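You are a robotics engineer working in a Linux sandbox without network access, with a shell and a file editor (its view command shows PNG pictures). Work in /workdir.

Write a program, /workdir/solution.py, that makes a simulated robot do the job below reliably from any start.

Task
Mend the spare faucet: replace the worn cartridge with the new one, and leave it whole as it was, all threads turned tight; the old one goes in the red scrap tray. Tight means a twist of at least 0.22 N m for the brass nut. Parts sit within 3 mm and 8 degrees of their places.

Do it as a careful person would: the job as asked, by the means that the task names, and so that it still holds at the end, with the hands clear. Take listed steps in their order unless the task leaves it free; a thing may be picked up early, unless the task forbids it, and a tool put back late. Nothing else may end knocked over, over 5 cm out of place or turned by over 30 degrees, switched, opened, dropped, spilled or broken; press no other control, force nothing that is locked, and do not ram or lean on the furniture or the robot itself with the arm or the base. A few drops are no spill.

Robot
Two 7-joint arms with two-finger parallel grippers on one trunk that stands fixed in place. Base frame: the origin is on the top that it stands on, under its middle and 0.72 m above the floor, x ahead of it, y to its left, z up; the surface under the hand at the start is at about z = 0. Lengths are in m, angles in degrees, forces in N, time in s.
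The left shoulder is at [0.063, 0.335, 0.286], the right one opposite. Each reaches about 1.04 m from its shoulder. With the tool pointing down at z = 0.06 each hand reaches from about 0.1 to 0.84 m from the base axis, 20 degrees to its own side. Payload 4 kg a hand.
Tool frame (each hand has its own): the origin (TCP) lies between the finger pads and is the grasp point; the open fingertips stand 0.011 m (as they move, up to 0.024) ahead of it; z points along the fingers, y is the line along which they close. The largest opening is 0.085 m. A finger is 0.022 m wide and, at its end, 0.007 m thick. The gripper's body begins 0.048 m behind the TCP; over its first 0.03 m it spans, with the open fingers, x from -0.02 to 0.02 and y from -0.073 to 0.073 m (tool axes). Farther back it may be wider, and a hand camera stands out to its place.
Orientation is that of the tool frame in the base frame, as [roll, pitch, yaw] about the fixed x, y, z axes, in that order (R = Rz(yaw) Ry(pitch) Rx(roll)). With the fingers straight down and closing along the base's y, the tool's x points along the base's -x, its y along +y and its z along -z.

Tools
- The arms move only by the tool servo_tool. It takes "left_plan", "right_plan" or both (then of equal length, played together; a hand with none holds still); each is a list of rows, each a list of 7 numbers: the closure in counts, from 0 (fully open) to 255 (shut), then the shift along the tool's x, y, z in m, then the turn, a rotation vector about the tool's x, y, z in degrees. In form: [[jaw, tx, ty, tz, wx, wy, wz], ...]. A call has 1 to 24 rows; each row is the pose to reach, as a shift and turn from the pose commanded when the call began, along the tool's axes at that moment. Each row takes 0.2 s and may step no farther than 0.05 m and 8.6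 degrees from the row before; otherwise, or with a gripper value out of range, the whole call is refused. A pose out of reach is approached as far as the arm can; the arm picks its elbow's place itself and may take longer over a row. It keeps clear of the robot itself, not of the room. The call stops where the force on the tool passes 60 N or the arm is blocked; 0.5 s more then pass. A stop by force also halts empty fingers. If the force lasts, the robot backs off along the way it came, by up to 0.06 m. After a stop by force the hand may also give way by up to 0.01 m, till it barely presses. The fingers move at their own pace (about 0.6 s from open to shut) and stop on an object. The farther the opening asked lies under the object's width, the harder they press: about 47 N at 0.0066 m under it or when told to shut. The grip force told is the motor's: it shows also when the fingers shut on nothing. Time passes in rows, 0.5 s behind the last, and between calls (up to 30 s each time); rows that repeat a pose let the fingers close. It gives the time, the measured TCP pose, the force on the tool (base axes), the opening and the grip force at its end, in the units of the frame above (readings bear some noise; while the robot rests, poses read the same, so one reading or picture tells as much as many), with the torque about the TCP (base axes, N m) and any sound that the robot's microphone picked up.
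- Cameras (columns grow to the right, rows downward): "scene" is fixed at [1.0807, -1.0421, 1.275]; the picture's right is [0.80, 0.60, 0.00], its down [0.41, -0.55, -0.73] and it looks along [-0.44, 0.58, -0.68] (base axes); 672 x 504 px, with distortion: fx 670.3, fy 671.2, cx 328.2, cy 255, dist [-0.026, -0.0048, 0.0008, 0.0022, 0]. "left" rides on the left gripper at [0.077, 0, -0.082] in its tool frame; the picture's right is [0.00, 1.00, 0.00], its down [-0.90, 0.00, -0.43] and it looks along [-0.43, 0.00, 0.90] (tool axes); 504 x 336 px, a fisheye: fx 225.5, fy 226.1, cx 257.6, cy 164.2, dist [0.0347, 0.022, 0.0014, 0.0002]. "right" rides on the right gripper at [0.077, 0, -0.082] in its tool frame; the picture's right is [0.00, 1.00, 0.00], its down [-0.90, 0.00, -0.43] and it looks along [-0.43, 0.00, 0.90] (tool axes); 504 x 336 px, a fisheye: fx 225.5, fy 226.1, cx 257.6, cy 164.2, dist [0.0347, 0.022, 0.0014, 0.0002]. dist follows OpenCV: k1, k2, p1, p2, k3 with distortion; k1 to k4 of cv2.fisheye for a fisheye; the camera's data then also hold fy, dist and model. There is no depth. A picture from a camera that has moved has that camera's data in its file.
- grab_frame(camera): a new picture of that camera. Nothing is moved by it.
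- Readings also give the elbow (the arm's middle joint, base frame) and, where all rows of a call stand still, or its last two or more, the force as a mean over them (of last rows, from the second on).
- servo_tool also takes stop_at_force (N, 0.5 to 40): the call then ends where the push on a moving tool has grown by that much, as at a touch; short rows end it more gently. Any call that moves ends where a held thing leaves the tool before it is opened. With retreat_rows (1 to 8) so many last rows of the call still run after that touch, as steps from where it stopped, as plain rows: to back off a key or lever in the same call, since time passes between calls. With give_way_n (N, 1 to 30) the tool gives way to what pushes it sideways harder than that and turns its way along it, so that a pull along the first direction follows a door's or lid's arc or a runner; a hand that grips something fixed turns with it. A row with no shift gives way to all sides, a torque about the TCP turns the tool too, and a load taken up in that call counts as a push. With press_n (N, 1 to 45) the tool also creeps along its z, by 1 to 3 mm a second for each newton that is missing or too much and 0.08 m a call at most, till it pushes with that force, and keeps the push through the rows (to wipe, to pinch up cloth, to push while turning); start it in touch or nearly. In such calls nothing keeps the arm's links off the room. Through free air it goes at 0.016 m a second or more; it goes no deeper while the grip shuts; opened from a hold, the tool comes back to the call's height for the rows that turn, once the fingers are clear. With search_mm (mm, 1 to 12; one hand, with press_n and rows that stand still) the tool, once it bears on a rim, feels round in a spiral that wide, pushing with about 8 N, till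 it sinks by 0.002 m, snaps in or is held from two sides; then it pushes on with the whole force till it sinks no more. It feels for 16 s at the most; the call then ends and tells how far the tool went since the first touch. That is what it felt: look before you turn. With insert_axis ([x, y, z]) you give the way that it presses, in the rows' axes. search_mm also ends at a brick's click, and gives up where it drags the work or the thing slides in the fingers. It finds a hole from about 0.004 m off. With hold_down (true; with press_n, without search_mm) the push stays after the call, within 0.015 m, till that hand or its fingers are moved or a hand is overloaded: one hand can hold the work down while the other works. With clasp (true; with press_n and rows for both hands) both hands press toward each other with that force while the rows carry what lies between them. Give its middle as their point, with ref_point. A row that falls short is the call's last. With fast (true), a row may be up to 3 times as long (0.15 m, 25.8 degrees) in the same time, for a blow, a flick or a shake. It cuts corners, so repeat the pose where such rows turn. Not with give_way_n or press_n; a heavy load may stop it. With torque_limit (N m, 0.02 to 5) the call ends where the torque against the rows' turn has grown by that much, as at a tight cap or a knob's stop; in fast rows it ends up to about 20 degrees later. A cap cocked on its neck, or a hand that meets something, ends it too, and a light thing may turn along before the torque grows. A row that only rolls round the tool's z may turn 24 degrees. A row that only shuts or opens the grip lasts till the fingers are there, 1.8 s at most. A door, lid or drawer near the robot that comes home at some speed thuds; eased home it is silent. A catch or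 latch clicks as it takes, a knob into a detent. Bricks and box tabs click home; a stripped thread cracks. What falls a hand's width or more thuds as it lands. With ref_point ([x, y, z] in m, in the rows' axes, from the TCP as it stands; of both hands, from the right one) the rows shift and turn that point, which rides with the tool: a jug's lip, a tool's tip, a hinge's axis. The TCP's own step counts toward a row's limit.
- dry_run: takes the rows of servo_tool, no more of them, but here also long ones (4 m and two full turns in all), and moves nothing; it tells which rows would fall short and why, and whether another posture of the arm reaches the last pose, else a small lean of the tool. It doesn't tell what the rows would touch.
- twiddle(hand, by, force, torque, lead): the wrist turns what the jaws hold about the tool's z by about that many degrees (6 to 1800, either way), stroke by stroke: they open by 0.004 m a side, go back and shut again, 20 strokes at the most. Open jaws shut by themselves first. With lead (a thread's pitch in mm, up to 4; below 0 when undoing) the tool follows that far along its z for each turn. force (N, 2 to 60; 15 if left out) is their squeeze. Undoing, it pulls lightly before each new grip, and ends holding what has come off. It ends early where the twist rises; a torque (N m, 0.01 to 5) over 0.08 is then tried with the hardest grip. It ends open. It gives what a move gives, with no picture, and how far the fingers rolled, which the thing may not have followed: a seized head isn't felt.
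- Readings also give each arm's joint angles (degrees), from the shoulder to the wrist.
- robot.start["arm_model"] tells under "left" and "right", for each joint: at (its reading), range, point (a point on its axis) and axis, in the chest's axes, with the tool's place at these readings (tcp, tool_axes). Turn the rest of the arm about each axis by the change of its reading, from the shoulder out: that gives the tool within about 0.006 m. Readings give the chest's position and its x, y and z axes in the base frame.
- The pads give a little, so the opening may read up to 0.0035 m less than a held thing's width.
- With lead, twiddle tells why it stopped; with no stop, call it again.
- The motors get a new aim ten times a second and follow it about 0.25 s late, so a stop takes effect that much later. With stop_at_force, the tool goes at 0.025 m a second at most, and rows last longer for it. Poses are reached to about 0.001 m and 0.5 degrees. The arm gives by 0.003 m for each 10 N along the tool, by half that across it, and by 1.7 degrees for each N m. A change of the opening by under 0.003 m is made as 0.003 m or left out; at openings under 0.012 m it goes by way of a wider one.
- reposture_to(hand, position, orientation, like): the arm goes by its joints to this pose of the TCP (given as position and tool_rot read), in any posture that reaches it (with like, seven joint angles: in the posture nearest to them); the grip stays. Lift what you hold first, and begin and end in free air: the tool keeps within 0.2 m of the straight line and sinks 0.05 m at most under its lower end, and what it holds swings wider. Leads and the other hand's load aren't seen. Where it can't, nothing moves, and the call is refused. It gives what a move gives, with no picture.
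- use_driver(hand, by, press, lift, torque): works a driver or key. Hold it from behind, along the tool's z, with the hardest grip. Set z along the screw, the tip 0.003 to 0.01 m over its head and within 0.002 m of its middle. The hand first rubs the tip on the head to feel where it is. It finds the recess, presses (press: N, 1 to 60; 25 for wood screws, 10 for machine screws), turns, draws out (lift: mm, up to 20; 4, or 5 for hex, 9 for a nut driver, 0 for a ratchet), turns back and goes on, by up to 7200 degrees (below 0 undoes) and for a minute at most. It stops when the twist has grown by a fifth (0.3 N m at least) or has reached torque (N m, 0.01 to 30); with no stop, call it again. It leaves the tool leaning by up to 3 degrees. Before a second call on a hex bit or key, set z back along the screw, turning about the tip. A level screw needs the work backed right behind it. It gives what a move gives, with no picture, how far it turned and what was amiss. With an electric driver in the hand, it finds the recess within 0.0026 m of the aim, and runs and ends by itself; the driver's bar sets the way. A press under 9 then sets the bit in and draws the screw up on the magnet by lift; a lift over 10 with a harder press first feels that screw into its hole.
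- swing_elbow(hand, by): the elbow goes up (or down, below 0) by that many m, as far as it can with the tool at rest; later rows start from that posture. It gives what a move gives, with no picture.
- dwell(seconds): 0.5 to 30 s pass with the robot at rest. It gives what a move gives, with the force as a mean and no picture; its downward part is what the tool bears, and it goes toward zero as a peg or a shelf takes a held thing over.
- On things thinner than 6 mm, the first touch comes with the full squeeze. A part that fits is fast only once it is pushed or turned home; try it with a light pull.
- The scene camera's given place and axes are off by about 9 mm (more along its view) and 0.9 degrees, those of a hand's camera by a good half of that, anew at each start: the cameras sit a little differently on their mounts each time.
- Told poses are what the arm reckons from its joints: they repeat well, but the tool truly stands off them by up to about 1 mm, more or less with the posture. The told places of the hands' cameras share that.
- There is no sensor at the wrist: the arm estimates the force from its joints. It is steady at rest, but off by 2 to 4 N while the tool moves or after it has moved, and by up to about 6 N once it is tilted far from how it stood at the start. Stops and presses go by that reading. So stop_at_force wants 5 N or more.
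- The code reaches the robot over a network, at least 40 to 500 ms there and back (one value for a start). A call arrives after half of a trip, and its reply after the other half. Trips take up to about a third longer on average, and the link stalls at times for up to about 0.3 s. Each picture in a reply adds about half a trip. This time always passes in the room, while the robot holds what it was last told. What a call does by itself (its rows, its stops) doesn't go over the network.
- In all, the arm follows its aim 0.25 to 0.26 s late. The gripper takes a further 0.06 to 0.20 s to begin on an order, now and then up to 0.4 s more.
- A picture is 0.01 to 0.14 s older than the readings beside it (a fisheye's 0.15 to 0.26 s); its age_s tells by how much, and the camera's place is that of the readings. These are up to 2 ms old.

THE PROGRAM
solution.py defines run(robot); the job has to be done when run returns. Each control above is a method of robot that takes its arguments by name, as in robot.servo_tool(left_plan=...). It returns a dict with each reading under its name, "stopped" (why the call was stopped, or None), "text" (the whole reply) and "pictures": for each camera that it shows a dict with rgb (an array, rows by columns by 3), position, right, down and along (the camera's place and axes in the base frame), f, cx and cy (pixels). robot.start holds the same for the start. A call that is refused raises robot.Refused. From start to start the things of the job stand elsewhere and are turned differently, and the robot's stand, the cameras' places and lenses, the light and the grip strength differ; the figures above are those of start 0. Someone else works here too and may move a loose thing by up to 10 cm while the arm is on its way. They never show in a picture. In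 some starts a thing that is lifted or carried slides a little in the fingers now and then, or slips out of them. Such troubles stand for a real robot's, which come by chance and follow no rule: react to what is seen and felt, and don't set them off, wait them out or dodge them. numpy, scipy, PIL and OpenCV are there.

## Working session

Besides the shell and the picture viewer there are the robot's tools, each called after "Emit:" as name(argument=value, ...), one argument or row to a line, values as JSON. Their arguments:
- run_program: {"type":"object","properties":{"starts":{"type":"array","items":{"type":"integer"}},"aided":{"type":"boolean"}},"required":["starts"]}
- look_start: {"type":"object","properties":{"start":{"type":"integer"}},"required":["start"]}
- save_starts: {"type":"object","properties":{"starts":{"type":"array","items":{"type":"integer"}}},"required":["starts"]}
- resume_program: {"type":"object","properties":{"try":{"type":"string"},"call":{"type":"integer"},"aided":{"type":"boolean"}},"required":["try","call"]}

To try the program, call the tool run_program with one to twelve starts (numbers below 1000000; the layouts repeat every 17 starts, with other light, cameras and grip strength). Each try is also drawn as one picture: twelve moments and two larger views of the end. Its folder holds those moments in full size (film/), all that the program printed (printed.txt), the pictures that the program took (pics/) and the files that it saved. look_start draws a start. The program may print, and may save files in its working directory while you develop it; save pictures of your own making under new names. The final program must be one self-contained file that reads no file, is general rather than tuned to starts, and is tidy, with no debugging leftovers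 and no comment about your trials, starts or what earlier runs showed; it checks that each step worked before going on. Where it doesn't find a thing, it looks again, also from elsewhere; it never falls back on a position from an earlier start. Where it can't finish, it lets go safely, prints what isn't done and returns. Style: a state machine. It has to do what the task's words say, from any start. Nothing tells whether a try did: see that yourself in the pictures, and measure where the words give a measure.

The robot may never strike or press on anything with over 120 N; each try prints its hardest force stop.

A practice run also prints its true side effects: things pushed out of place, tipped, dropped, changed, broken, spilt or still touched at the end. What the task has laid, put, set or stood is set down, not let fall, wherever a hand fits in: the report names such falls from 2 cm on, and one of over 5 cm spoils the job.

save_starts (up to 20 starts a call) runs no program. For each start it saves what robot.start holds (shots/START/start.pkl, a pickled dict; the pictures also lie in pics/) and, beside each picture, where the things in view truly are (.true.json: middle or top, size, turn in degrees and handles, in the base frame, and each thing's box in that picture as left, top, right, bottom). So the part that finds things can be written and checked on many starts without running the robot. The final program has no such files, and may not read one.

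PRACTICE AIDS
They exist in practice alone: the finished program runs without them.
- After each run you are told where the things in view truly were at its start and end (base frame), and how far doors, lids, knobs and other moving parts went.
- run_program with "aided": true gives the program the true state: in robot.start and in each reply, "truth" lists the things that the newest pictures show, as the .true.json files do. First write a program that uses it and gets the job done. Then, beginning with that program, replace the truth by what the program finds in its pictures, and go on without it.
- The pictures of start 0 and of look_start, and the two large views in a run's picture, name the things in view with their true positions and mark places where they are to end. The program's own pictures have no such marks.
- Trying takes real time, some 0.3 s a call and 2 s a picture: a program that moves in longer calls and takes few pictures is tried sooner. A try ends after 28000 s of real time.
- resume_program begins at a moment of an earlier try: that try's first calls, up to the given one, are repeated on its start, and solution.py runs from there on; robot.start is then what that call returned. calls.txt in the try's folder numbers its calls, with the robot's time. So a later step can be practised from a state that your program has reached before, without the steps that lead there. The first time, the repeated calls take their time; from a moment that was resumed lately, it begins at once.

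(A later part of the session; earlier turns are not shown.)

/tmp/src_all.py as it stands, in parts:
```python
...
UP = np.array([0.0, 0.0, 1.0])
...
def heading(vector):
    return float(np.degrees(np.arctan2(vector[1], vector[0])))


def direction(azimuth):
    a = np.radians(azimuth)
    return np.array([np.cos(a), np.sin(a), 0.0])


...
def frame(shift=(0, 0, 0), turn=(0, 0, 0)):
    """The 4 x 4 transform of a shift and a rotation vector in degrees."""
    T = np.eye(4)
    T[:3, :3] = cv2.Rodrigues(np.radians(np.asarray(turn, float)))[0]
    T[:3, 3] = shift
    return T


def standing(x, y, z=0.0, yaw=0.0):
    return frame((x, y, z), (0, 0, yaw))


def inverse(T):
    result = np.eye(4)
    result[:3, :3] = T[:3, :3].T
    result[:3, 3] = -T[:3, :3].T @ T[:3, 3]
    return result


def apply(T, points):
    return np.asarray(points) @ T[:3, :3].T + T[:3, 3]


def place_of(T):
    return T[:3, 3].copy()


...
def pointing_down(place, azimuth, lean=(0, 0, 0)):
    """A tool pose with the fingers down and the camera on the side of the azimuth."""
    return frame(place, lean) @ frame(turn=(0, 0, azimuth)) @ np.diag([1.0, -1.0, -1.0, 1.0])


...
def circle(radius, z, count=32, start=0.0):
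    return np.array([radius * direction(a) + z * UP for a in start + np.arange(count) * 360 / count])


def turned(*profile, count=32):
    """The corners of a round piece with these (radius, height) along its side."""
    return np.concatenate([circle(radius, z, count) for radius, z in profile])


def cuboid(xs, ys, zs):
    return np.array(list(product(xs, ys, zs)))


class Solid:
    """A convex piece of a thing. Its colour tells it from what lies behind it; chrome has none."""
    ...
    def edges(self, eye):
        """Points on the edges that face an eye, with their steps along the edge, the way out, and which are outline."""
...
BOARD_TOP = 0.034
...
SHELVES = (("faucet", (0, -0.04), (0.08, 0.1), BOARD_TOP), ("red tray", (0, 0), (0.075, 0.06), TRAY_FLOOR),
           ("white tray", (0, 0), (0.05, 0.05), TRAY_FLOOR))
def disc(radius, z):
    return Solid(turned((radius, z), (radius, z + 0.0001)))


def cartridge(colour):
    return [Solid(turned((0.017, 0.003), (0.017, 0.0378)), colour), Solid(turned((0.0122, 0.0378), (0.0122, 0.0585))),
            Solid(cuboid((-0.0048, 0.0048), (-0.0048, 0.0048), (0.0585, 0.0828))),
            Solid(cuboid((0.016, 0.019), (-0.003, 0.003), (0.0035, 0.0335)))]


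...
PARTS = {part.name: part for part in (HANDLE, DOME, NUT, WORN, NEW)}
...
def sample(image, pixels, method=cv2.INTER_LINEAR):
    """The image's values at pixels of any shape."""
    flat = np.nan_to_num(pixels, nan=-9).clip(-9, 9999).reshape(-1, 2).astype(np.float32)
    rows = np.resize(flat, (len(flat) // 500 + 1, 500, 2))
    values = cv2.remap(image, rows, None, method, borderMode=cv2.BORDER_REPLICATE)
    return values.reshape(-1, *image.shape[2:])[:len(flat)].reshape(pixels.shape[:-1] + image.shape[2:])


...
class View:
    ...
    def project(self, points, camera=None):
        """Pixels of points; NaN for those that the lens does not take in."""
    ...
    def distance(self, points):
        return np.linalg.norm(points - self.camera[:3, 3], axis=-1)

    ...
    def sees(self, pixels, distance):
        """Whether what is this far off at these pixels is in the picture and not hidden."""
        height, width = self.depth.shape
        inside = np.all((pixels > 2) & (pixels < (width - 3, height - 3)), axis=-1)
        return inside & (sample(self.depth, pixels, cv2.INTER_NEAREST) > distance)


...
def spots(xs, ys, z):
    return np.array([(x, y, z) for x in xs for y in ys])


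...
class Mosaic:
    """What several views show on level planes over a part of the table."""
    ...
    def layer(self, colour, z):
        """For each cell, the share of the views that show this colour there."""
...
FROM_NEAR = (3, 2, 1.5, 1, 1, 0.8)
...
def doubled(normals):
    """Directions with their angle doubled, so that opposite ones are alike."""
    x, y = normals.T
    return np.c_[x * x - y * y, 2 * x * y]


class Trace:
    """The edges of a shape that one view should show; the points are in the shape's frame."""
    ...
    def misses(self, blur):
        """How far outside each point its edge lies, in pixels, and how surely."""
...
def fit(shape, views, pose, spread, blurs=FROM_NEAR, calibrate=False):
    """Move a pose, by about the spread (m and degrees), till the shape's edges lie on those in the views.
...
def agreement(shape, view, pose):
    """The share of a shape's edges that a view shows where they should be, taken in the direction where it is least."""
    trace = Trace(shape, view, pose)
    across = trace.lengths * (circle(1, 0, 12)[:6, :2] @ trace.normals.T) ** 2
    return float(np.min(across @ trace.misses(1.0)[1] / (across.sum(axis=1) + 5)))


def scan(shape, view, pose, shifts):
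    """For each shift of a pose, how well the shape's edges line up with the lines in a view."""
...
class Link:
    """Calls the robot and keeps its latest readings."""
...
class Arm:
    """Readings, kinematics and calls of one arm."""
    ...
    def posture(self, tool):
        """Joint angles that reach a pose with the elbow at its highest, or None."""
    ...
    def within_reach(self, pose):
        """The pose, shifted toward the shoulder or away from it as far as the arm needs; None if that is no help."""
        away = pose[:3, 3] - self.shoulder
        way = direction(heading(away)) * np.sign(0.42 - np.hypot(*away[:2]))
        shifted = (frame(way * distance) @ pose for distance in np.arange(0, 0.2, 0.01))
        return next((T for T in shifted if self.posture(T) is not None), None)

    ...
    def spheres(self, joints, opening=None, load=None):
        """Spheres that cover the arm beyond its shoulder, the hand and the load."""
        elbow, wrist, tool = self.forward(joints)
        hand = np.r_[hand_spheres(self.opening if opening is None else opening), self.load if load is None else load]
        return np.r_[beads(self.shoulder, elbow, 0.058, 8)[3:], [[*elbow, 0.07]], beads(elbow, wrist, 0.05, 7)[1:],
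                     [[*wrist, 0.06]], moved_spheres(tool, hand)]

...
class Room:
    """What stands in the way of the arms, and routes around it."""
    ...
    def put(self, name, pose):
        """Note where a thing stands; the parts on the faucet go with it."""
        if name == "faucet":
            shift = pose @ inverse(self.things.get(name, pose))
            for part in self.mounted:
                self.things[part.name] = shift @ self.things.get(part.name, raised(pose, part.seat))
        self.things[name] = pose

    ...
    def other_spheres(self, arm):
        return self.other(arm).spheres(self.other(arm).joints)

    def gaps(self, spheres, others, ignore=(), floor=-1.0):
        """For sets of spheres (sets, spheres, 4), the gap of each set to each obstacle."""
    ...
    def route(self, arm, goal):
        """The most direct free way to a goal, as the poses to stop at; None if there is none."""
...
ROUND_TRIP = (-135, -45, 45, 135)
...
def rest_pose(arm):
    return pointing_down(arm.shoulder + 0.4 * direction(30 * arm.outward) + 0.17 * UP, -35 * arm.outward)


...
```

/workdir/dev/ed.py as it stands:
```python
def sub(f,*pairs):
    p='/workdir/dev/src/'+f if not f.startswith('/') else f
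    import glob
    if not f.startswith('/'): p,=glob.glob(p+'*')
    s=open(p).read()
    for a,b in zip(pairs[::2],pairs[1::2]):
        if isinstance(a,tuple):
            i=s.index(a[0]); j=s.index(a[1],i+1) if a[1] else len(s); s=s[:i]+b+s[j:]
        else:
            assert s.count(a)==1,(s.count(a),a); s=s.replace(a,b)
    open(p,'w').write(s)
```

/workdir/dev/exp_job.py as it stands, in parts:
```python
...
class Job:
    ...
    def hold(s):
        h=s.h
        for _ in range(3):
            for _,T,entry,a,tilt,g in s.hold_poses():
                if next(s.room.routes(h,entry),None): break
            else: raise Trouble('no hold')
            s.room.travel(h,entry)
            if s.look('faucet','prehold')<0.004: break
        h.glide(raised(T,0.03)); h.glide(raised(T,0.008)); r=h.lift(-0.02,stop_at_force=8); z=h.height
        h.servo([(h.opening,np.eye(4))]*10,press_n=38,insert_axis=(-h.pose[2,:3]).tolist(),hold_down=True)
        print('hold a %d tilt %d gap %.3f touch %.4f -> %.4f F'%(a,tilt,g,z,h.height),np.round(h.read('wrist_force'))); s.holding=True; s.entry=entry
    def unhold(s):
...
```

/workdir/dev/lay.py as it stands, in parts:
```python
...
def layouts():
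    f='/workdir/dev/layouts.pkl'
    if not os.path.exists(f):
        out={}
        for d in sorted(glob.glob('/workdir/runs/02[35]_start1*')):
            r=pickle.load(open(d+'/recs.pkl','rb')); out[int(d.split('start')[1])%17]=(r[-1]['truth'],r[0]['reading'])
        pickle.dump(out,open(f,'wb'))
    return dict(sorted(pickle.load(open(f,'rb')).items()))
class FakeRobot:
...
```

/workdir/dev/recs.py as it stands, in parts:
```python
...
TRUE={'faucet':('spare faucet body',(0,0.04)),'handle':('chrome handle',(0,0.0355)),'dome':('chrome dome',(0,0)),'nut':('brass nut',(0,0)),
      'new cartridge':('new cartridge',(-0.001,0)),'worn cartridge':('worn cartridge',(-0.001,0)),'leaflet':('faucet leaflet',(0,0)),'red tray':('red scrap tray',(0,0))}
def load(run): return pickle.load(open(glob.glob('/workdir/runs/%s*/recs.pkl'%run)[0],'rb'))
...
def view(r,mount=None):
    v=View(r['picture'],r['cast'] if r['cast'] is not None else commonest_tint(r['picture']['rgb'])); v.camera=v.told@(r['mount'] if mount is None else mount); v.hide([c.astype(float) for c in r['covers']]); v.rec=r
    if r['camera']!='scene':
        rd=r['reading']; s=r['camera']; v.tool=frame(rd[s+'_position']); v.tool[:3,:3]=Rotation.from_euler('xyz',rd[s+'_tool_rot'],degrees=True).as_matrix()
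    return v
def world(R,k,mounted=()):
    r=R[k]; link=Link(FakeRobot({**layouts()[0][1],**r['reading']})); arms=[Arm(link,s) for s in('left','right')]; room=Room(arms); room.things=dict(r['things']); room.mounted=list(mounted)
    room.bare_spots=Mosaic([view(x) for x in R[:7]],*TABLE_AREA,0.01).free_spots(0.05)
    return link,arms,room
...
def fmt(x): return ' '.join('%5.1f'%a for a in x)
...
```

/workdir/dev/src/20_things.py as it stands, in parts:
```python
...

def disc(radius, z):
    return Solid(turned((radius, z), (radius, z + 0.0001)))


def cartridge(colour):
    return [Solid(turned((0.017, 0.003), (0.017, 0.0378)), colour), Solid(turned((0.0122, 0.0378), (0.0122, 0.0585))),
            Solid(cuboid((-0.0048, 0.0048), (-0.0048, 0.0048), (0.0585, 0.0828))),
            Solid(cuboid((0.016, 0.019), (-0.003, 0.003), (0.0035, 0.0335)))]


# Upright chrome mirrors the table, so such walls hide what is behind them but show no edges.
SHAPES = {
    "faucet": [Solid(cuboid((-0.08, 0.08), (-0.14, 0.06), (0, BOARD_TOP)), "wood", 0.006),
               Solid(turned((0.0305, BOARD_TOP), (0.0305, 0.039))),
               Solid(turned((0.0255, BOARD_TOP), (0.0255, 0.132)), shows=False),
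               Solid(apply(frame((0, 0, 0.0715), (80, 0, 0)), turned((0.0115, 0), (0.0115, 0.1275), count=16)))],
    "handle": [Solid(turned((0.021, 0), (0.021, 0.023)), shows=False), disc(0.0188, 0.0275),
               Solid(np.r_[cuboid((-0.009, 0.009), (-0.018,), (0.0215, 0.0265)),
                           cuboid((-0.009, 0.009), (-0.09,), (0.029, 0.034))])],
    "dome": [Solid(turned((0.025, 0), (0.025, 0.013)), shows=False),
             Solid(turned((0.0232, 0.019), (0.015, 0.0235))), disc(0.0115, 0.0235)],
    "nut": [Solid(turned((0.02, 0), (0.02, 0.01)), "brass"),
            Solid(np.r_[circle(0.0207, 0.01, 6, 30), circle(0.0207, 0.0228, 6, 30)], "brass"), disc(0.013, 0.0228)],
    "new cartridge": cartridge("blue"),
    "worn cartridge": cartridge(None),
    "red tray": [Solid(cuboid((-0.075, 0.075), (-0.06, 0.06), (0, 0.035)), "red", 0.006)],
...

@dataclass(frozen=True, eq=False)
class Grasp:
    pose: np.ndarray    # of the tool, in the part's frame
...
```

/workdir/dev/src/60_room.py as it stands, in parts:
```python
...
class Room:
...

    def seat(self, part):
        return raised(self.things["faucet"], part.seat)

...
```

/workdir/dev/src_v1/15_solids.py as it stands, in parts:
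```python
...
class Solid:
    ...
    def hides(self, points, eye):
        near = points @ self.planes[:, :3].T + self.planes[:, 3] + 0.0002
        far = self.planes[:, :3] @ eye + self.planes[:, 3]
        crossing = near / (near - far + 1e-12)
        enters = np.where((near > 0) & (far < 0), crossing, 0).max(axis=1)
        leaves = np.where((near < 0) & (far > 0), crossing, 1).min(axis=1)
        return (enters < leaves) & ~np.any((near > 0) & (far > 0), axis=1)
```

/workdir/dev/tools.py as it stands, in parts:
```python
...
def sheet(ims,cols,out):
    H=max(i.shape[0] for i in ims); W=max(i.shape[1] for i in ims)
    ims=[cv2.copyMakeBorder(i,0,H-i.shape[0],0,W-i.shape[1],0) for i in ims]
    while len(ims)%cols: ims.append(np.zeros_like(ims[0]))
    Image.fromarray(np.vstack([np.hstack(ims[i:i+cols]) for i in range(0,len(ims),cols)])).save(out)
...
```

View /workdir/runs/039_start137/film.png

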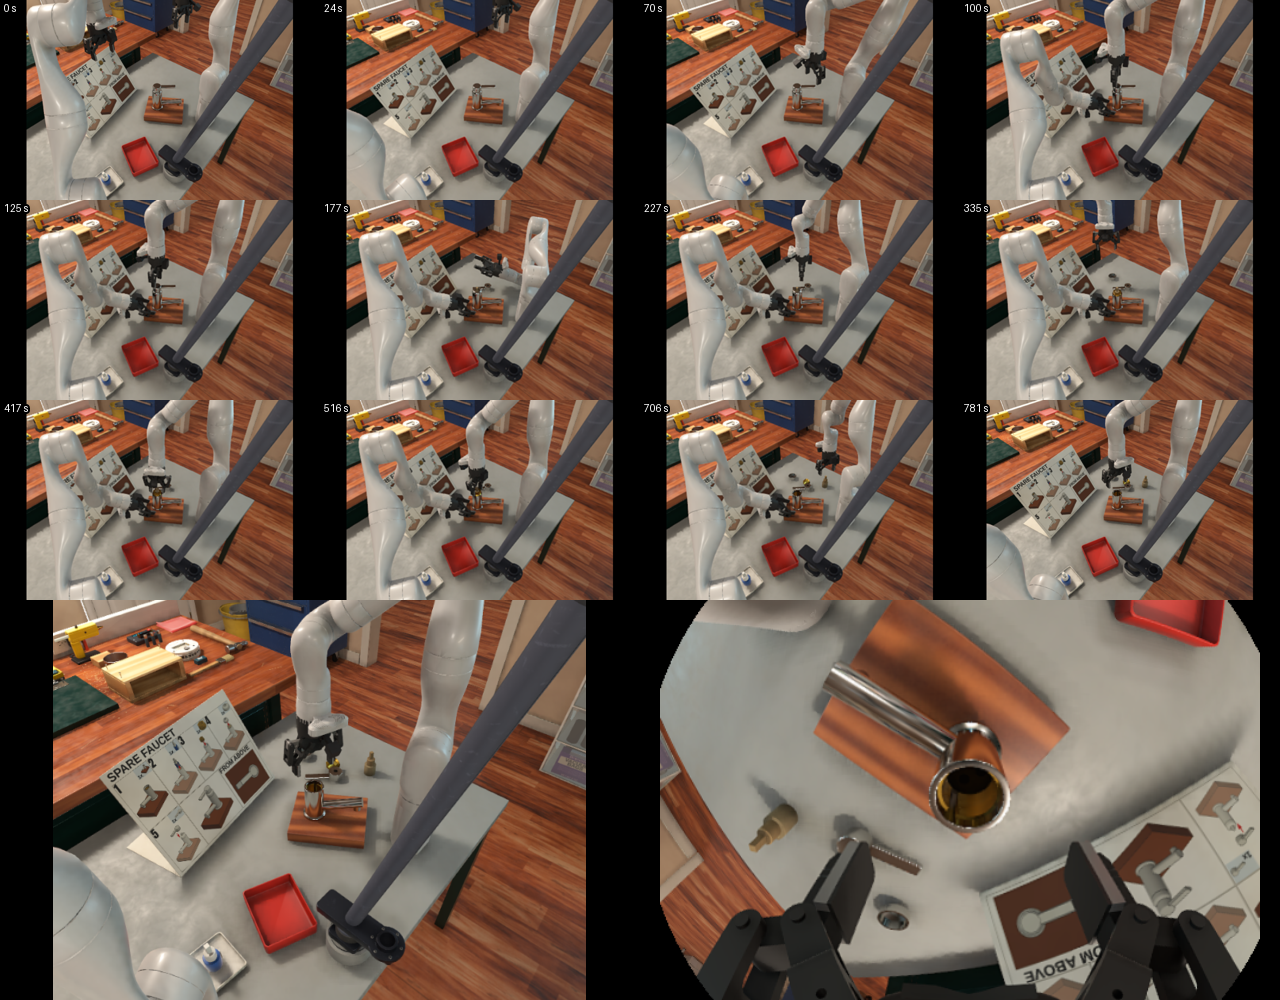

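```bash
cd /workdir; cat > /tmp/t.py <<'E'
import sys; sys.path.insert(0,'/workdir/dev')
from recs import *
ims=[]
for run,name in (('039_start137','handle'),('039_start142','handle'),('039_start137','dome'),('039_start140','dome'),('039_start138','nut'),('039_start138','worn cartridge'),('039_start142','new cartridge')):
    R=load(run); rr=[r for r in R if r['tag']=='near' and r['subjects']==(name,)]
    c=np.array(rr[0]['truth'][TRUE[name][0]]['centre']); print(run,name,len(rr),rr[0]['truth'][TRUE[name][0]])
    for r in (rr*4)[:4]:
        v=view(r); p=v.project(c); half=v.picture['f']*(0.065 if name=='handle' else 0.05 if 'cart' in name else 0.035)/v.distance(c); sc=130/half
        ims.append(cv2.warpAffine(np.ascontiguousarray(v.picture['rgb']),np.float32([[sc,0,130-sc*p[0]],[0,sc,130-sc*p[1]]]),(260,260),flags=cv2.INTER_CUBIC))
sheet([ims[i*4+j] for j in range(4) for i in range(7)],7,'/tmp/a.png')
E
python3 /tmp/t.py
```

```text
039_start137 handle 4 {'name': 'chrome handle', 'centre': [0.387, -0.372, 0.014], 'size': [0.042, 0.113, 0.035], 'yaw': -50.0, 'tilt': 176, 'foot_top_z': [-0.008, 0.035]}
039_start142 handle 4 {'name': 'chrome handle', 'centre': [0.31, -0.289, 0.017], 'size': [0.042, 0.113, 0.035], 'yaw': 132.0, 'tilt': 90, 'foot_top_z': [-0.011, 0.044]}
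039_start137 dome 4 {'name': 'chrome dome', 'centre': [0.501, -0.41, 0.014], 'size': [0.05, 0.05, 0.022], 'yaw': -85.0, 'tilt': 176, 'foot_top_z': [0.001, 0.027]}
039_start140 dome 4 {'name': 'chrome dome', 'centre': [0.078, -0.062, 0.012], 'size': [0.05, 0.05, 0.022], 'yaw': 18.0, 'tilt': 180, 'foot_top_z': [0.001, 0.023]}
039_start138 nut 4 {'name': 'brass nut', 'centre': [0.334, -0.192, 0.02], 'size': [0.041, 0.04, 0.022], 'yaw': 93.0, 'tilt': 97, 'foot_top_z': [-0.01, 0.049]}
039_start138 worn cartridge 4 {'name': 'worn cartridge', 'centre': [0.324, -0.33, 0.019], 'size': [0.037, 0.035, 0.082], 'yaw': 136.0, 'tilt': 90, 'foot_top_z': [-0.005, 0.043]}
039_start142 new cartridge 4 {'name': 'new cartridge', 'centre': [0.348, -0.03, 0.017], 'size': [0.037, 0.035, 0.082], 'yaw': -133.0, 'tilt': 90, 'foot_top_z': [-0.008, 0.042]}
```

View /tmp/a.png

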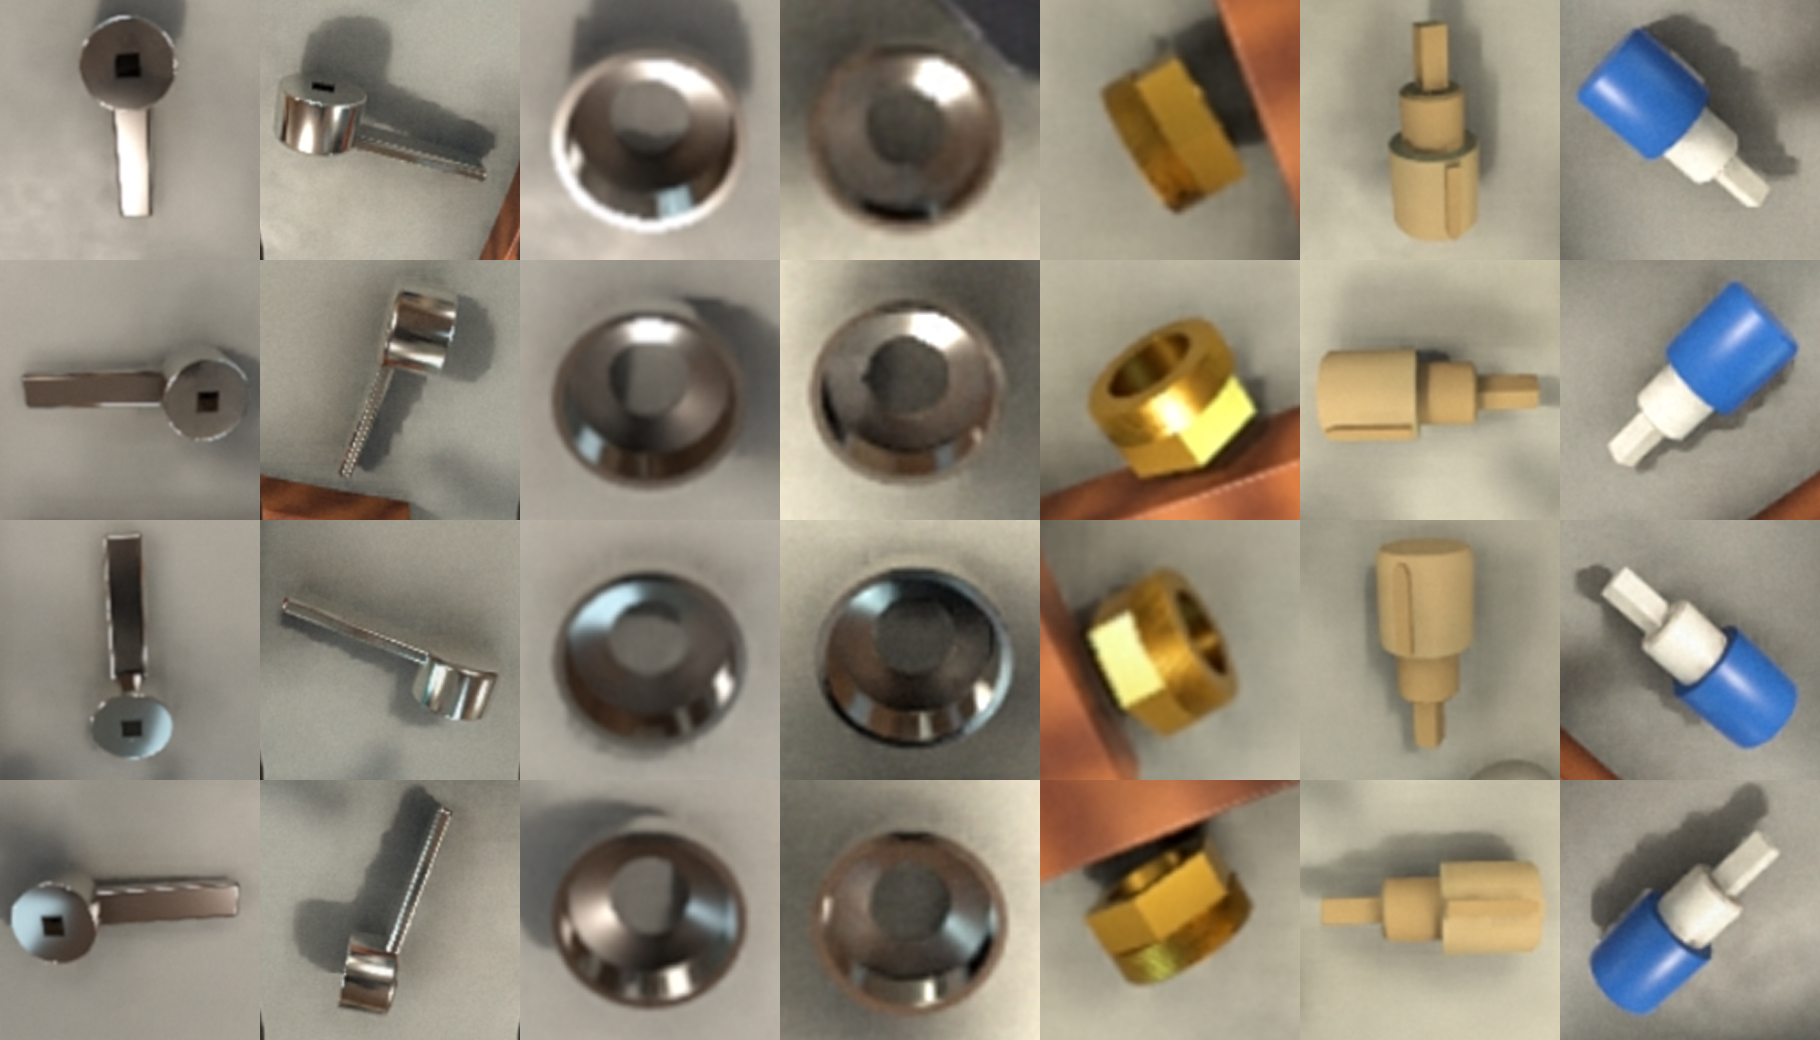

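```bash
cd /workdir; cp -r dev/src dev/src_v2; python3 - <<'E'
import sys; sys.path.insert(0,'dev')
from ed import sub
sub('15_',"""        return (enters < leaves) & ~np.any((near > 0) & (far > 0), axis=1)
""","""        return (enters < leaves) & ~np.any((near > 0) & (far > 0), axis=1)


class Rim(Solid):
    \"\"\"The edge of a level face or of a hole.\"\"\"

    def __init__(self, radius, z, count=32, start=0.0):
        super().__init__(np.r_[circle(radius, z, count, start), circle(radius, z + 0.0001, count, start)])

    def hides(self, points, eye):
        return np.zeros(len(points), bool)
""")
sub('20_',("def disc(","def cartridge"),"",
("# Upright chrome","    \"new cartridge\": cartridge(\"blue\")"),'''# Upright chrome mirrors the table, so such walls hide what is behind them but show no edges.
HUB_WALL = Solid(turned((0.021, 0), (0.021, 0.023)), shows=False)
LEVER = Solid(np.r_[cuboid((-0.009, 0.009), (-0.018,), (0.0215, 0.0265)), cuboid((-0.009, 0.009), (-0.09,), (0.029, 0.034))])
SHAPES = {
    "faucet": [Solid(cuboid((-0.08, 0.08), (-0.14, 0.06), (0, BOARD_TOP)), "wood", 0.006),
               Solid(turned((0.0305, BOARD_TOP), (0.0305, 0.039))),
               Solid(turned((0.0255, BOARD_TOP), (0.0255, 0.132)), shows=False),
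               Solid(apply(frame((0, 0, 0.0715), (80, 0, 0)), turned((0.0115, 0), (0.0115, 0.1275), count=16)))],
    "handle": [HUB_WALL, Rim(0.0188, 0.0275), LEVER],
    "dome": [Solid(turned((0.025, 0), (0.025, 0.013)), shows=False),
             Solid(turned((0.0232, 0.019), (0.015, 0.0235))), Rim(0.0115, 0.0235)],
    "nut": [Solid(turned((0.02, 0), (0.02, 0.01)), "brass"),
            Solid(np.r_[circle(0.0207, 0.01, 6, 30), circle(0.0207, 0.0228, 6, 30)], "brass"),
            Rim(0.013, 0.0228), Rim(0.013, 0)],
''',
"""@dataclass(frozen=True, eq=False)
class Grasp:""",'''def corners_of(shape):
    return np.concatenate([solid.corners for solid in shape])


class Attitude:
    """A way in which a part can come to rest: how it looks then, and its poses on a level spot at the origin."""

    def __init__(self, shape, turn, yaws):
        self.shape = shape
        corners = apply(turn, corners_of(shape))
        middle = (corners.min(axis=0) + corners.max(axis=0)) / 2
        self.poses = [standing(0, 0, 0, yaw) @ frame((*-middle[:2], -corners[:, 2].min())) @ turn for yaw in yaws]


UPRIGHT, UPTURNED, LYING = frame(), frame(turn=(180, 0, 0)), frame(turn=(0, -90, 0))
ANY_YAW, SIXTH_TURN = range(0, 360, 10), range(0, 60, 15)
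LYING_HANDLE = [Solid(turned((0.021, 0), (0.021, 0.024), (0.018, 0.028))), LEVER]
LYING_STEM = Solid(turned((0.0056, 0.0585), (0.0056, 0.0828), count=12))
ATTITUDES = {
    "handle": [Attitude(SHAPES["handle"], UPRIGHT, ANY_YAW),
               Attitude([HUB_WALL, Rim(0.021, 0), Rim(0.0075, 0, 4, 45), LEVER], frame(turn=(184, 0, 0)), ANY_YAW)]
              + [Attitude(LYING_HANDLE, LYING @ standing(0, 0, 0, roll), ANY_YAW) for roll in (-7.5, 187.5)],
    "dome": [Attitude(SHAPES["dome"], UPRIGHT, (0,)), Attitude([Rim(0.025, 0), Rim(0.0115, 0.022)], UPTURNED, (0,)),
             Attitude([Solid(turned((0.025, 0), (0.025, 0.013), (0.015, 0.023)))], LYING, ANY_YAW)],
    "nut": [Attitude(SHAPES["nut"], turn, yaws)
            for turn, yaws in ((UPRIGHT, SIXTH_TURN), (UPTURNED, SIXTH_TURN), (frame(turn=(0, -97, 0)), ANY_YAW))],
}
ATTITUDES.update({name: [Attitude(SHAPES[name], UPRIGHT, range(0, 360, 30)),
                         Attitude(SHAPES[name][:2] + [LYING_STEM], LYING, ANY_YAW)]
                  for name in ("worn cartridge", "new cartridge")})


def shape_of(name, pose):
    if name not in ATTITUDES:
        return SHAPES[name]
    return max(ATTITUDES[name], key=lambda attitude: attitude.poses[0][2, :3] @ pose[2, :3]).shape


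@dataclass(frozen=True, eq=False)
class Grasp:''')
sub('60_',"    def seat(self, part):",'''    def floor(self, places):
        """The height of what a part would lie on at these places."""
        heights = np.zeros(len(places))
        for name, middle, half, height in SHELVES:
            local = apply(inverse(self.things[name]), places)[:, :2]
            heights[np.all(np.abs(local - middle) < half, axis=1)] = height
        return heights

    def seat(self, part):''')
E
cat > dev/hunt.py <<'E'
import sys,time; sys.path.insert(0,'/workdir/dev')
from recs import *
def cases(pat='039'):
    for d in sorted(glob.glob('/workdir/runs/%s*'%pat)):
        R=pickle.load(open(d+'/recs.pkl','rb'))
        for name in PARTS:
            o=[r for r in R if r['tag']=='over' and r['subjects']==(name,)]; n=[r for r in R if r['tag']=='near' and r['subjects']==(name,)]
            if o and n:
                t=n[-1]['truth'][TRUE[name][0]]
                if 0<t['centre'][2]<0.1 and TRUE[name][0] in n[-1]['fresh']: yield d[-3:],name,o,n,t
def room_of(r):
    link=Link(FakeRobot({**layouts()[0][1],**r['reading']})); arms=[Arm(link,s) for s in('left','right')]; room=Room(arms); room.things=dict(r['things']); return room
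MID={'handle':(0,-0.0355,0.0175),'dome':(0,0,0.011),'nut':(0,0,0.011),'worn cartridge':(0.001,0,0.041),'new cartridge':(0.001,0,0.041)}
def err(name,pose,t): return (apply(pose,MID[name])-t['centre'])*1000, np.degrees(np.arccos(np.clip(pose[2,2],-1,1)))
E
cat > /tmp/t.py <<'E'
import sys,time; sys.path.insert(0,'/workdir/dev')
from hunt import *
st=np.arange(-0.0225,0.023,0.003); TILE=spots(st,st,0)
for run,name,o,n,t in cases():
    room=room_of(n[0]); vs=[view(r) for r in n]; c=np.r_[t['centre'][:2],0]+(0.007,-0.01,0); t0=time.time()
    shifts=c+TILE; shifts[:,2]=room.floor(shifts); out=[]
    for a in ATTITUDES[name]:
        best=(-1,None)
        for pose in a.poses:
            s=np.mean([scan(a.shape,v,pose,shifts) for v in vs],axis=0)
            if s.max()>best[0]: best=(s.max(),frame(shifts[s.argmax()])@pose)
        P=fit(a.shape,vs,best[1],(0.004,0.004,0,0,0,8),(5,4)+FROM_NEAR); Q=fit(a.shape,vs,P,(0.004,0.004,0.003,6,6,6))
        out.append((best[0],np.median([agreement(a.shape,v,P) for v in vs]),np.median([agreement(a.shape,v,Q) for v in vs]),Q))
    Q=max(out,key=lambda o:o[2])[3]; e,tl=err(name,Q,t)
    print(run,'%-6s'%name[:6],'tilt %3d'%t['tilt'],' | '.join('%.2f %.2f %.2f'%o[:3] for o in out),' => ',fmt(e),'%3.0f'%tl,'%.1fs'%(time.time()-t0))
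E
python3 /tmp/t.py
```

```text
136 handle tilt   7 0.38 0.63 0.79 | 0.28 0.37 0.39 | 0.23 0.37 0.37 | 0.22 0.35 0.36  =>    1.0  -1.5   0.0   8 1.4s
136 dome   tilt   0 0.52 0.78 0.79 | 0.33 0.47 0.56 | 0.24 0.26 0.26  =>    2.2  -1.0  -0.7   1 0.5s
137 handle tilt 176 0.30 0.39 0.47 | 0.51 0.71 0.74 | 0.28 0.35 0.37 | 0.29 0.36 0.44  =>   -0.3   1.1   1.6 174 1.4s
137 dome   tilt 176 0.27 0.38 0.47 | 0.51 0.67 0.70 | 0.33 0.36 0.40  =>   -0.0   0.1  -0.4 179 0.4s
138 handle tilt   0 0.44 0.78 0.77 | 0.28 0.40 0.40 | 0.21 0.22 0.28 | 0.23 0.20 0.17  =>   -0.4   0.2   1.1   1 1.4s
138 dome   tilt   0 0.57 0.75 0.75 | 0.35 0.39 0.43 | 0.25 0.30 0.29  =>   -0.9   1.6  -0.1   2 0.4s
138 nut    tilt  97 0.24 0.17 0.20 | 0.26 0.20 0.25 | 0.46 0.53 0.55  =>   -0.7   0.4   1.7  97 0.7s
138 worn c tilt  90 0.13 0.14 0.17 | 0.43 0.66 0.71  =>    0.3   2.0   1.7  89 0.6s
138 new ca tilt  90 0.08 0.08 0.09 | 0.53 0.63 0.64  =>   -1.1   1.6   1.5  90 0.6s
140 dome   tilt 180 0.34 0.44 0.48 | 0.47 0.73 0.73 | 0.29 0.34 0.37  =>   -0.4  -1.0  -0.9 178 0.4s
142 handle tilt  90 0.24 0.36 0.40 | 0.25 0.36 0.37 | 0.35 0.57 0.57 | 0.23 0.28 0.25  =>    0.2  -0.8   0.4  90 1.3s
142 dome   tilt   0 0.51 0.77 0.76 | 0.34 0.42 0.46 | 0.24 0.28 0.33  =>    0.2  -0.0  -0.7   2 0.4s
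142 nut    tilt   0 0.60 0.72 0.72 | 0.57 0.66 0.70 | 0.27 0.15 0.17  =>    0.3   0.3   0.3   0 0.6s
142 worn c tilt  90 0.12 0.15 0.17 | 0.49 0.67 0.75  =>    1.5   2.1   3.4  90 0.6s
142 new ca tilt  90 0.09 0.08 0.10 | 0.51 0.74 0.76  =>    2.5  -1.3   2.6  91 0.6s
```

```bash
cd /workdir; cat > /tmp/t.py <<'E'
import sys,time; sys.path.insert(0,'/workdir/dev')
from hunt import *
ims=[]
for k,(run,name,o,n,t) in enumerate(cases()):
    if k not in (0,1,3,5,6,9,10,13): continue
    vs=[view(r) for r in o]; c=o[0]['things'][name][:2,3]
    for v in vs:
        e=np.linalg.norm(v.lines,axis=2); v.maps['busy']=cv2.GaussianBlur(e,(0,0),5)
        T=cv2.GaussianBlur(np.dstack([v.lines,e]),(0,0),6); v.maps['corner']=T[...,2]-np.linalg.norm(T[...,:2],axis=2)
    m=Mosaic(vs,c-0.25,c+0.25,0.0025)
    row=[]
    for key,g in(('busy',2.5),('corner',5)):
        im=np.dstack([np.clip(m.layer(key,0.015)*g*255,0,255).astype(np.uint8)]*3)
        ij=((np.array(t['centre'][:2])-c+0.25)/0.0025).astype(int); cv2.circle(im,(int(ij[1]),int(ij[0])),16,(255,0,0),1)
        cv2.putText(im,'%s %.2f'%(name[:5],m.layer(key,0.015)[ij[0],ij[1]]),(2,12),0,0.45,(0,255,0),1); row.append(im)
    ims.append(np.hstack([cv2.resize(np.ascontiguousarray(o[0]['picture']['rgb']),(300,200))]+row))
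sheet(ims,2,'/tmp/a.png')
E
python3 /tmp/t.py
```

```text
(no output)
```

View /tmp/a.png

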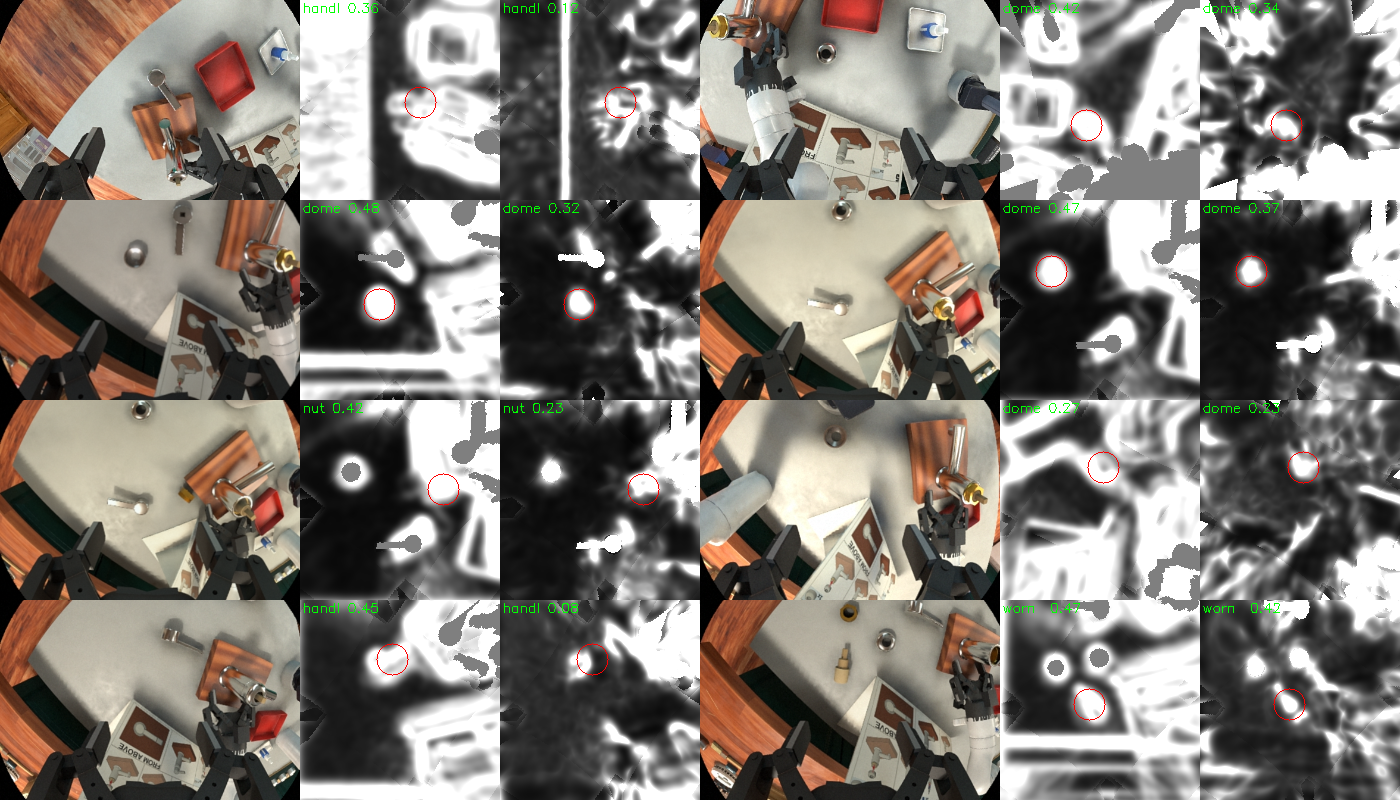

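```bash
cd /workdir; python3 - <<'E'
import sys; sys.path.insert(0,'dev')
from ed import sub
sub('20_',"            Rim(0.013, 0.0228), Rim(0.013, 0)],","            Rim(0.0207, 0.0228, 6, 30), Rim(0.013, 0.0228), Rim(0.02, 0), Rim(0.013, 0)],")
E
cat > /tmp/t.py <<'E'
import sys,time; sys.path.insert(0,'/workdir/dev')
from hunt import *
st=np.arange(-0.0225,0.023,0.003); TILE=spots(st,st,0)
for run,name,o,n,t in cases():
    room=room_of(o[0]); vs=[view(r) for r in o]; c=place_of(o[0]['things'][name]); t0=time.time()
    for v in vs: v.maps['busy']=cv2.GaussianBlur(np.linalg.norm(v.lines,axis=2),(0,0),5)
    g=np.arange(-4,5)*0.048; found=[]; nt=0
    for centre in spots(g,g,0):
        if np.linalg.norm(centre)>0.2: continue
        shifts=c+centre+TILE; shifts[:,2]=room.floor(shifts)
        busy=np.median([sample(v.maps['busy'],v.project(shifts+0.015*UP)) for v in vs],axis=0)
        shifts=shifts[busy>0.15]
        if not len(shifts): continue
        nt+=1
        for a in ATTITUDES[name]:
            S=np.array([np.sort([scan(a.shape,v,pose,shifts) for v in vs],axis=0)[-3:].mean(axis=0) for pose in a.poses])
            i,j=np.unravel_index(S.argmax(),S.shape); found.append((S.max(),a.shape,frame(shifts[j])@a.poses[i]))
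    found.sort(key=lambda f:-f[0]); t1=time.time()-t0; out=[]
    for s,shape,P in found[:8]:
        P=fit(shape,vs,P,(0.004,0.004,0,0,0,8)); out.append((s,np.median([agreement(shape,v,P) for v in vs]),np.linalg.norm(err(name,P,t)[0])<12))
    print(run,'%-6s'%name[:6],'%3d'%t['tilt'],nt,'%.0fs'%t1,' '.join('%.2f/%.2f%s'%(s,a,'*' if ok else ' ') for s,a,ok in out),flush=True)
E
python3 /tmp/t.py
```

```text
136 handle   7 56 43s 0.46/0.31  0.45/0.33  0.42/0.20  0.42/0.17  0.41/0.30  0.40/0.36  0.40/0.68* 0.40/0.07 
136 dome     0 54 5s 0.55/0.78* 0.44/0.54* 0.36/0.42  0.35/0.18  0.33/0.31  0.32/0.47* 0.31/0.14  0.31/0.28 
137 handle 176 42 32s 0.48/0.07  0.47/0.64* 0.47/0.20  0.47/0.63* 0.47/0.22  0.46/0.03  0.46/0.64* 0.45/0.06 
137 dome   176 47 8s 0.50/0.67* 0.44/0.24  0.41/0.07  0.39/0.11  0.38/0.13  0.38/0.25  0.37/0.40  0.36/0.21 
138 handle   0 42 32s 0.47/0.67* 0.45/0.05  0.44/0.20  0.44/0.19  0.43/0.08  0.43/0.20  0.42/0.21  0.41/0.10 
138 dome     0 41 6s 0.47/0.66* 0.44/0.66* 0.41/0.20  0.39/0.66* 0.37/0.45  0.37/0.46  0.36/0.39  0.36/0.20 
138 nut     97 41 13s 0.52/0.21  0.49/0.57* 0.47/0.12  0.46/0.09  0.46/0.05  0.44/0.12  0.43/0.06  0.43/0.05 
138 worn c  90 47 14s 0.42/0.70* 0.27/0.34  0.27/0.23  0.27/0.14  0.25/0.43* 0.25/0.35  0.24/0.34  0.24/0.23 
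138 new ca  90 55 19s 0.48/0.63* 0.32/0.30  0.26/0.34  0.26/0.03  0.26/0.02  0.25/0.00  0.25/0.34  0.24/0.04 
140 dome   180 52 9s 0.46/0.61* 0.40/0.17  0.40/0.44  0.39/0.30  0.35/0.15  0.33/0.47* 0.31/0.14  0.31/0.09 
142 handle  90 42 35s 0.50/0.21  0.46/0.26  0.46/0.13  0.44/0.14  0.43/0.16  0.43/0.16  0.42/0.24  0.41/0.12 
142 dome     0 53 9s 0.49/0.70* 0.38/0.27  0.38/0.52* 0.37/0.47  0.37/0.34  0.36/0.14  0.34/0.29  0.34/0.31 
142 nut      0 41 13s 0.60/0.80* 0.60/0.77* 0.41/0.10  0.41/0.10  0.40/0.08  0.38/0.11  0.38/0.26  0.37/0.29 
142 worn c  90 53 17s 0.44/0.71* 0.35/0.71* 0.28/0.22  0.27/0.25  0.27/0.23  0.26/0.13  0.26/0.39  0.24/0.22 
142 new ca  90 56 19s 0.47/0.72* 0.29/0.40  0.27/0.01  0.27/0.04  0.25/0.00  0.25/0.02  0.24/0.27* 0.22/0.04 
```

```bash
cd /workdir; python3 - <<'E'
import sys; sys.path.insert(0,'dev')
from ed import sub
sub('40_',("def agreement(",None),'''def least_share(values, normals, weights):
    """The mean of values on a shape's edges, taken across the direction in which it is least."""
    across = weights * (circle(1, 0, 12)[:6, :2] @ normals.T) ** 2
    return np.min(values @ across.T / (across.sum(axis=1) + 5), axis=-1)


def agreement(shape, view, pose):
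    """The share of a shape's edges that a view shows where they should be."""
    trace = Trace(shape, view, pose)
    return float(least_share(trace.misses(1.0)[1], trace.normals, trace.lengths))


def scan(shape, view, pose, shifts):
    """For each shift of a pose, how well the shape's edges line up with the lines in a view."""
    trace = Trace(shape, view, frame(shifts.mean(axis=0)) @ pose)
    length = trace.lengths.sum()
    if length < 40:
        return np.zeros(len(shifts))
    picks = np.searchsorted(np.cumsum(trace.lengths), np.arange(0.5, 40) / 40 * length)
    points = apply(pose, trace.points[picks]) + shifts[:, None]
    pixels = view.project(points)
    likeness = np.sum(sample(view.lines, pixels) * doubled(trace.normals[picks]), axis=-1)
    return least_share(likeness * view.sees(pixels, view.distance(points)), trace.normals[picks], length / 40)
''')
E
python3 /tmp/t.py
```

```text
136 handle   7 56 52s 0.29/0.68* 0.26/0.26  0.26/0.36  0.24/0.38  0.24/0.33  0.24/0.46  0.24/0.47* 0.23/0.41 
136 dome     0 54 5s 0.50/0.78* 0.39/0.54* 0.27/0.42  0.24/0.47* 0.23/0.33  0.23/0.29  0.21/0.33  0.21/0.34 
137 handle 176 42 36s 0.33/0.63* 0.31/0.64* 0.31/0.64* 0.30/0.64* 0.30/0.22  0.29/0.53* 0.26/0.52* 0.26/0.32*
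137 dome   176 47 9s 0.44/0.67* 0.39/0.27  0.28/0.30  0.24/0.24  0.23/0.31  0.20/0.33  0.19/0.26  0.19/0.29 
138 handle   0 42 35s 0.38/0.67* 0.27/0.28  0.27/0.39* 0.25/0.23  0.24/0.30  0.23/0.40  0.22/0.38* 0.21/0.29 
138 dome     0 41 6s 0.42/0.66* 0.39/0.66* 0.33/0.66* 0.31/0.47  0.30/0.45  0.28/0.43* 0.28/0.66* 0.27/0.39 
138 nut     97 41 14s 0.39/0.57* 0.32/0.33  0.32/0.33  0.31/0.29* 0.29/0.32* 0.24/0.56* 0.24/0.16  0.22/0.14 
138 worn c  90 47 16s 0.36/0.70* 0.20/0.43* 0.20/0.34  0.20/0.45  0.18/0.32  0.16/0.16  0.15/0.32  0.15/0.35 
138 new ca  90 55 21s 0.31/0.63* 0.23/0.34  0.22/0.30  0.22/0.34  0.19/0.04  0.17/0.02  0.17/0.02  0.15/0.01 
140 dome   180 52 10s 0.38/0.61* 0.32/0.41  0.27/0.47* 0.24/0.31  0.24/0.34  0.18/0.25  0.14/0.22  0.14/0.15 
142 handle  90 42 38s 0.27/0.49* 0.26/0.45* 0.25/0.45* 0.24/0.40* 0.24/0.18  0.23/0.32  0.22/0.39  0.22/0.21 
142 dome     0 53 11s 0.43/0.70* 0.33/0.53* 0.30/0.47  0.27/0.30  0.24/0.40  0.22/0.38  0.22/0.35  0.22/0.48 
142 nut      0 41 15s 0.57/0.77* 0.56/0.80* 0.31/0.25  0.30/0.27  0.29/0.29  0.28/0.20  0.28/0.30* 0.23/0.20 
142 worn c  90 53 19s 0.37/0.71* 0.32/0.71* 0.22/0.21  0.20/0.39  0.19/0.23  0.19/0.25  0.16/0.29  0.16/0.26 
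142 new ca  90 56 19s 0.37/0.72* 0.21/0.40  0.18/0.03  0.15/0.12  0.14/0.72* 0.14/0.26* 0.13/0.17  0.12/0.04 
```

```bash
cd /workdir; tail -8 runs/039_start137/log.txt | cut -c1-170; tail -12 runs/039_start140/log.txt | cut -c1-170; cat > /tmp/t.py <<'E'
import sys,time; sys.path.insert(0,'/workdir/dev')
from recs import *
R=load('039_start137'); link,arms,room=world(R,len(R)-1); L_,arm=arms
put(L_,rest_pose(L_)); put(arm,pointing_down(place_of(room.things['faucet'])+0.225*UP,0))
print({k:np.round(v[:3,3],3).tolist() for k,v in room.things.items()}, arm.shoulder)
centre=place_of(room.things['new cartridge'])*(1,1,0)
for az in heading(centre-arm.shoulder)+np.array(ROUND_TRIP):
    for share,extra in ((1,0),(0.5,0),(0,0),(0,0.04),(0,0.09),(0,0.15)):
        place=centre+share*0.07*direction(az)+(0.12+extra)*UP
        pose=arm.within_reach(pointing_down(place,az))
        g=room.gaps(arm.spheres(arm.posture(pose))[None],room.other_spheres(arm),(),0.0)[0]
        print(round(az),share,extra,'gap %.3f'%g.min(),g.argmin(),len(g),room.route(arm,pose) is not None)
E
python3 /tmp/t.py
```

```text
 767.8      #296 repos r  [0.2874, -0.2164, 0.2005] az 161.4 F [3.0, 2.0, -2.0] Mz -0.2 w 0.0853  
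 767.8 RELEASE_BOARD n 297 cpu 16
 769.9      #298 servo l  [0.3034, -0.1749, 0.0498] az 63.6 F [-0.0, -0.0, 0.0] Mz -0.2 w 0.0853  STOP in row 6 (left hand): the held thing left the tool; the commanded p
 772.2      #299 servo l  [0.3369, -0.1143, 0.1322] az 63.5 F [-1.0, -1.0, -1.0] Mz -0.2 w 0.0853  
 775.1      #300 repos l  [0.3711, 0.2079, 0.2938] az 63.7 F [-1.0, -2.0, 2.0] Mz -0.18 w 0.0853  
 781.2      #301 repos l  [0.4064, 0.53, 0.4555] az -35.0 F [2.0, -3.0, -2.0] Mz -0.16 w 0.0853  
 781.2 FETCH n 301 cpu 16
 781.2   TROUBLE the right arm cannot look at the new cartridge
 763.1      #315 repos r  [0.4062, -0.5305, 0.4558] az 35.1 F [0.0, -2.0, -1.0] Mz -0.08 w 0.0852  
 763.1 FETCH n 315 cpu 13
 764.3      #316 repos l  [0.2871, 0.1252, 0.1696] az 92.9 F [-0.0, 0.0, -1.0] Mz 0.16 w 0.0852  
 778.5      #317 repos l  [0.6777, 0.0875, 0.17] az -152.3 F [-1.0, -0.0, 0.0] Mz 0.13 w 0.0852  
 779.7      #318 repos l  [0.678, 0.0872, 0.1196] az -152.3 F [-0.0, 1.0, -0.0] Mz 0.1 w 0.0852  
 785.5      #320 repos l  [0.7257, 0.0754, 0.1198] az -62.1 F [-0.0, -0.0, -1.0] Mz 0.16 w 0.0852  
 790.8      #322 repos l  [0.7536, 0.1646, 0.1205] az 27.6 F [-1.0, -0.0, -1.0] Mz 0.14 w 0.0852  
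 796.5      #324 repos l  [0.7072, 0.1814, 0.1198] az 117.8 F [-1.0, -0.0, -0.0] Mz 0.01 w 0.0852  
 796.5   locate new cartridge 4 err[-0.3 1.7 -0.8|1.9] ag 0.27 0.34 0.56 0.62 rec 58
 811.3      #326 repos l  [0.7346, 0.1188, 0.1601] az -156.9 F [-0.0, 0.0, -0.0] Mz 0.17 w 0.0852  
 811.3   confirm new cartridge False err[-0.3 1.7 -0.8|1.9] ag 0.28 rec 58
 811.3   TROUBLE the new cartridge is not in its place
{'faucet': [0.287, -0.213, 0.0], 'red tray': [0.16, 0.06, 0.0], 'new cartridge': [1.08, -0.89, 0.004], 'leaflet': [0.55, -0.04, 0.0], 'white tray': [1.08, -0.89, 0.0], 'handle': [0.387, -0.372, 0.0], 'dome': [0.501, -0.41, 0.0], 'nut': [0.287, -0.215, 0.0], 'worn cartridge': [0.287, -0.216, 0.0]} [ 0.0598 -0.3299  0.2857]Traceback (most recent call last):
  File "/tmp/t.py", line 11, in <module>
    g=room.gaps(arm.spheres(arm.posture(pose))[None],room.other_spheres(arm),(),0.0)[0]
                            ~~~~~~~~~~~^^^^^^
  File "/tmp/src_all.py", line 785, in posture
    reach = tool[:3, 3] - HAND * tool[:3, 2] - self.shoulder
            ~~~~^^^^^^^
TypeError: 'NoneType' object is not subscriptable
```

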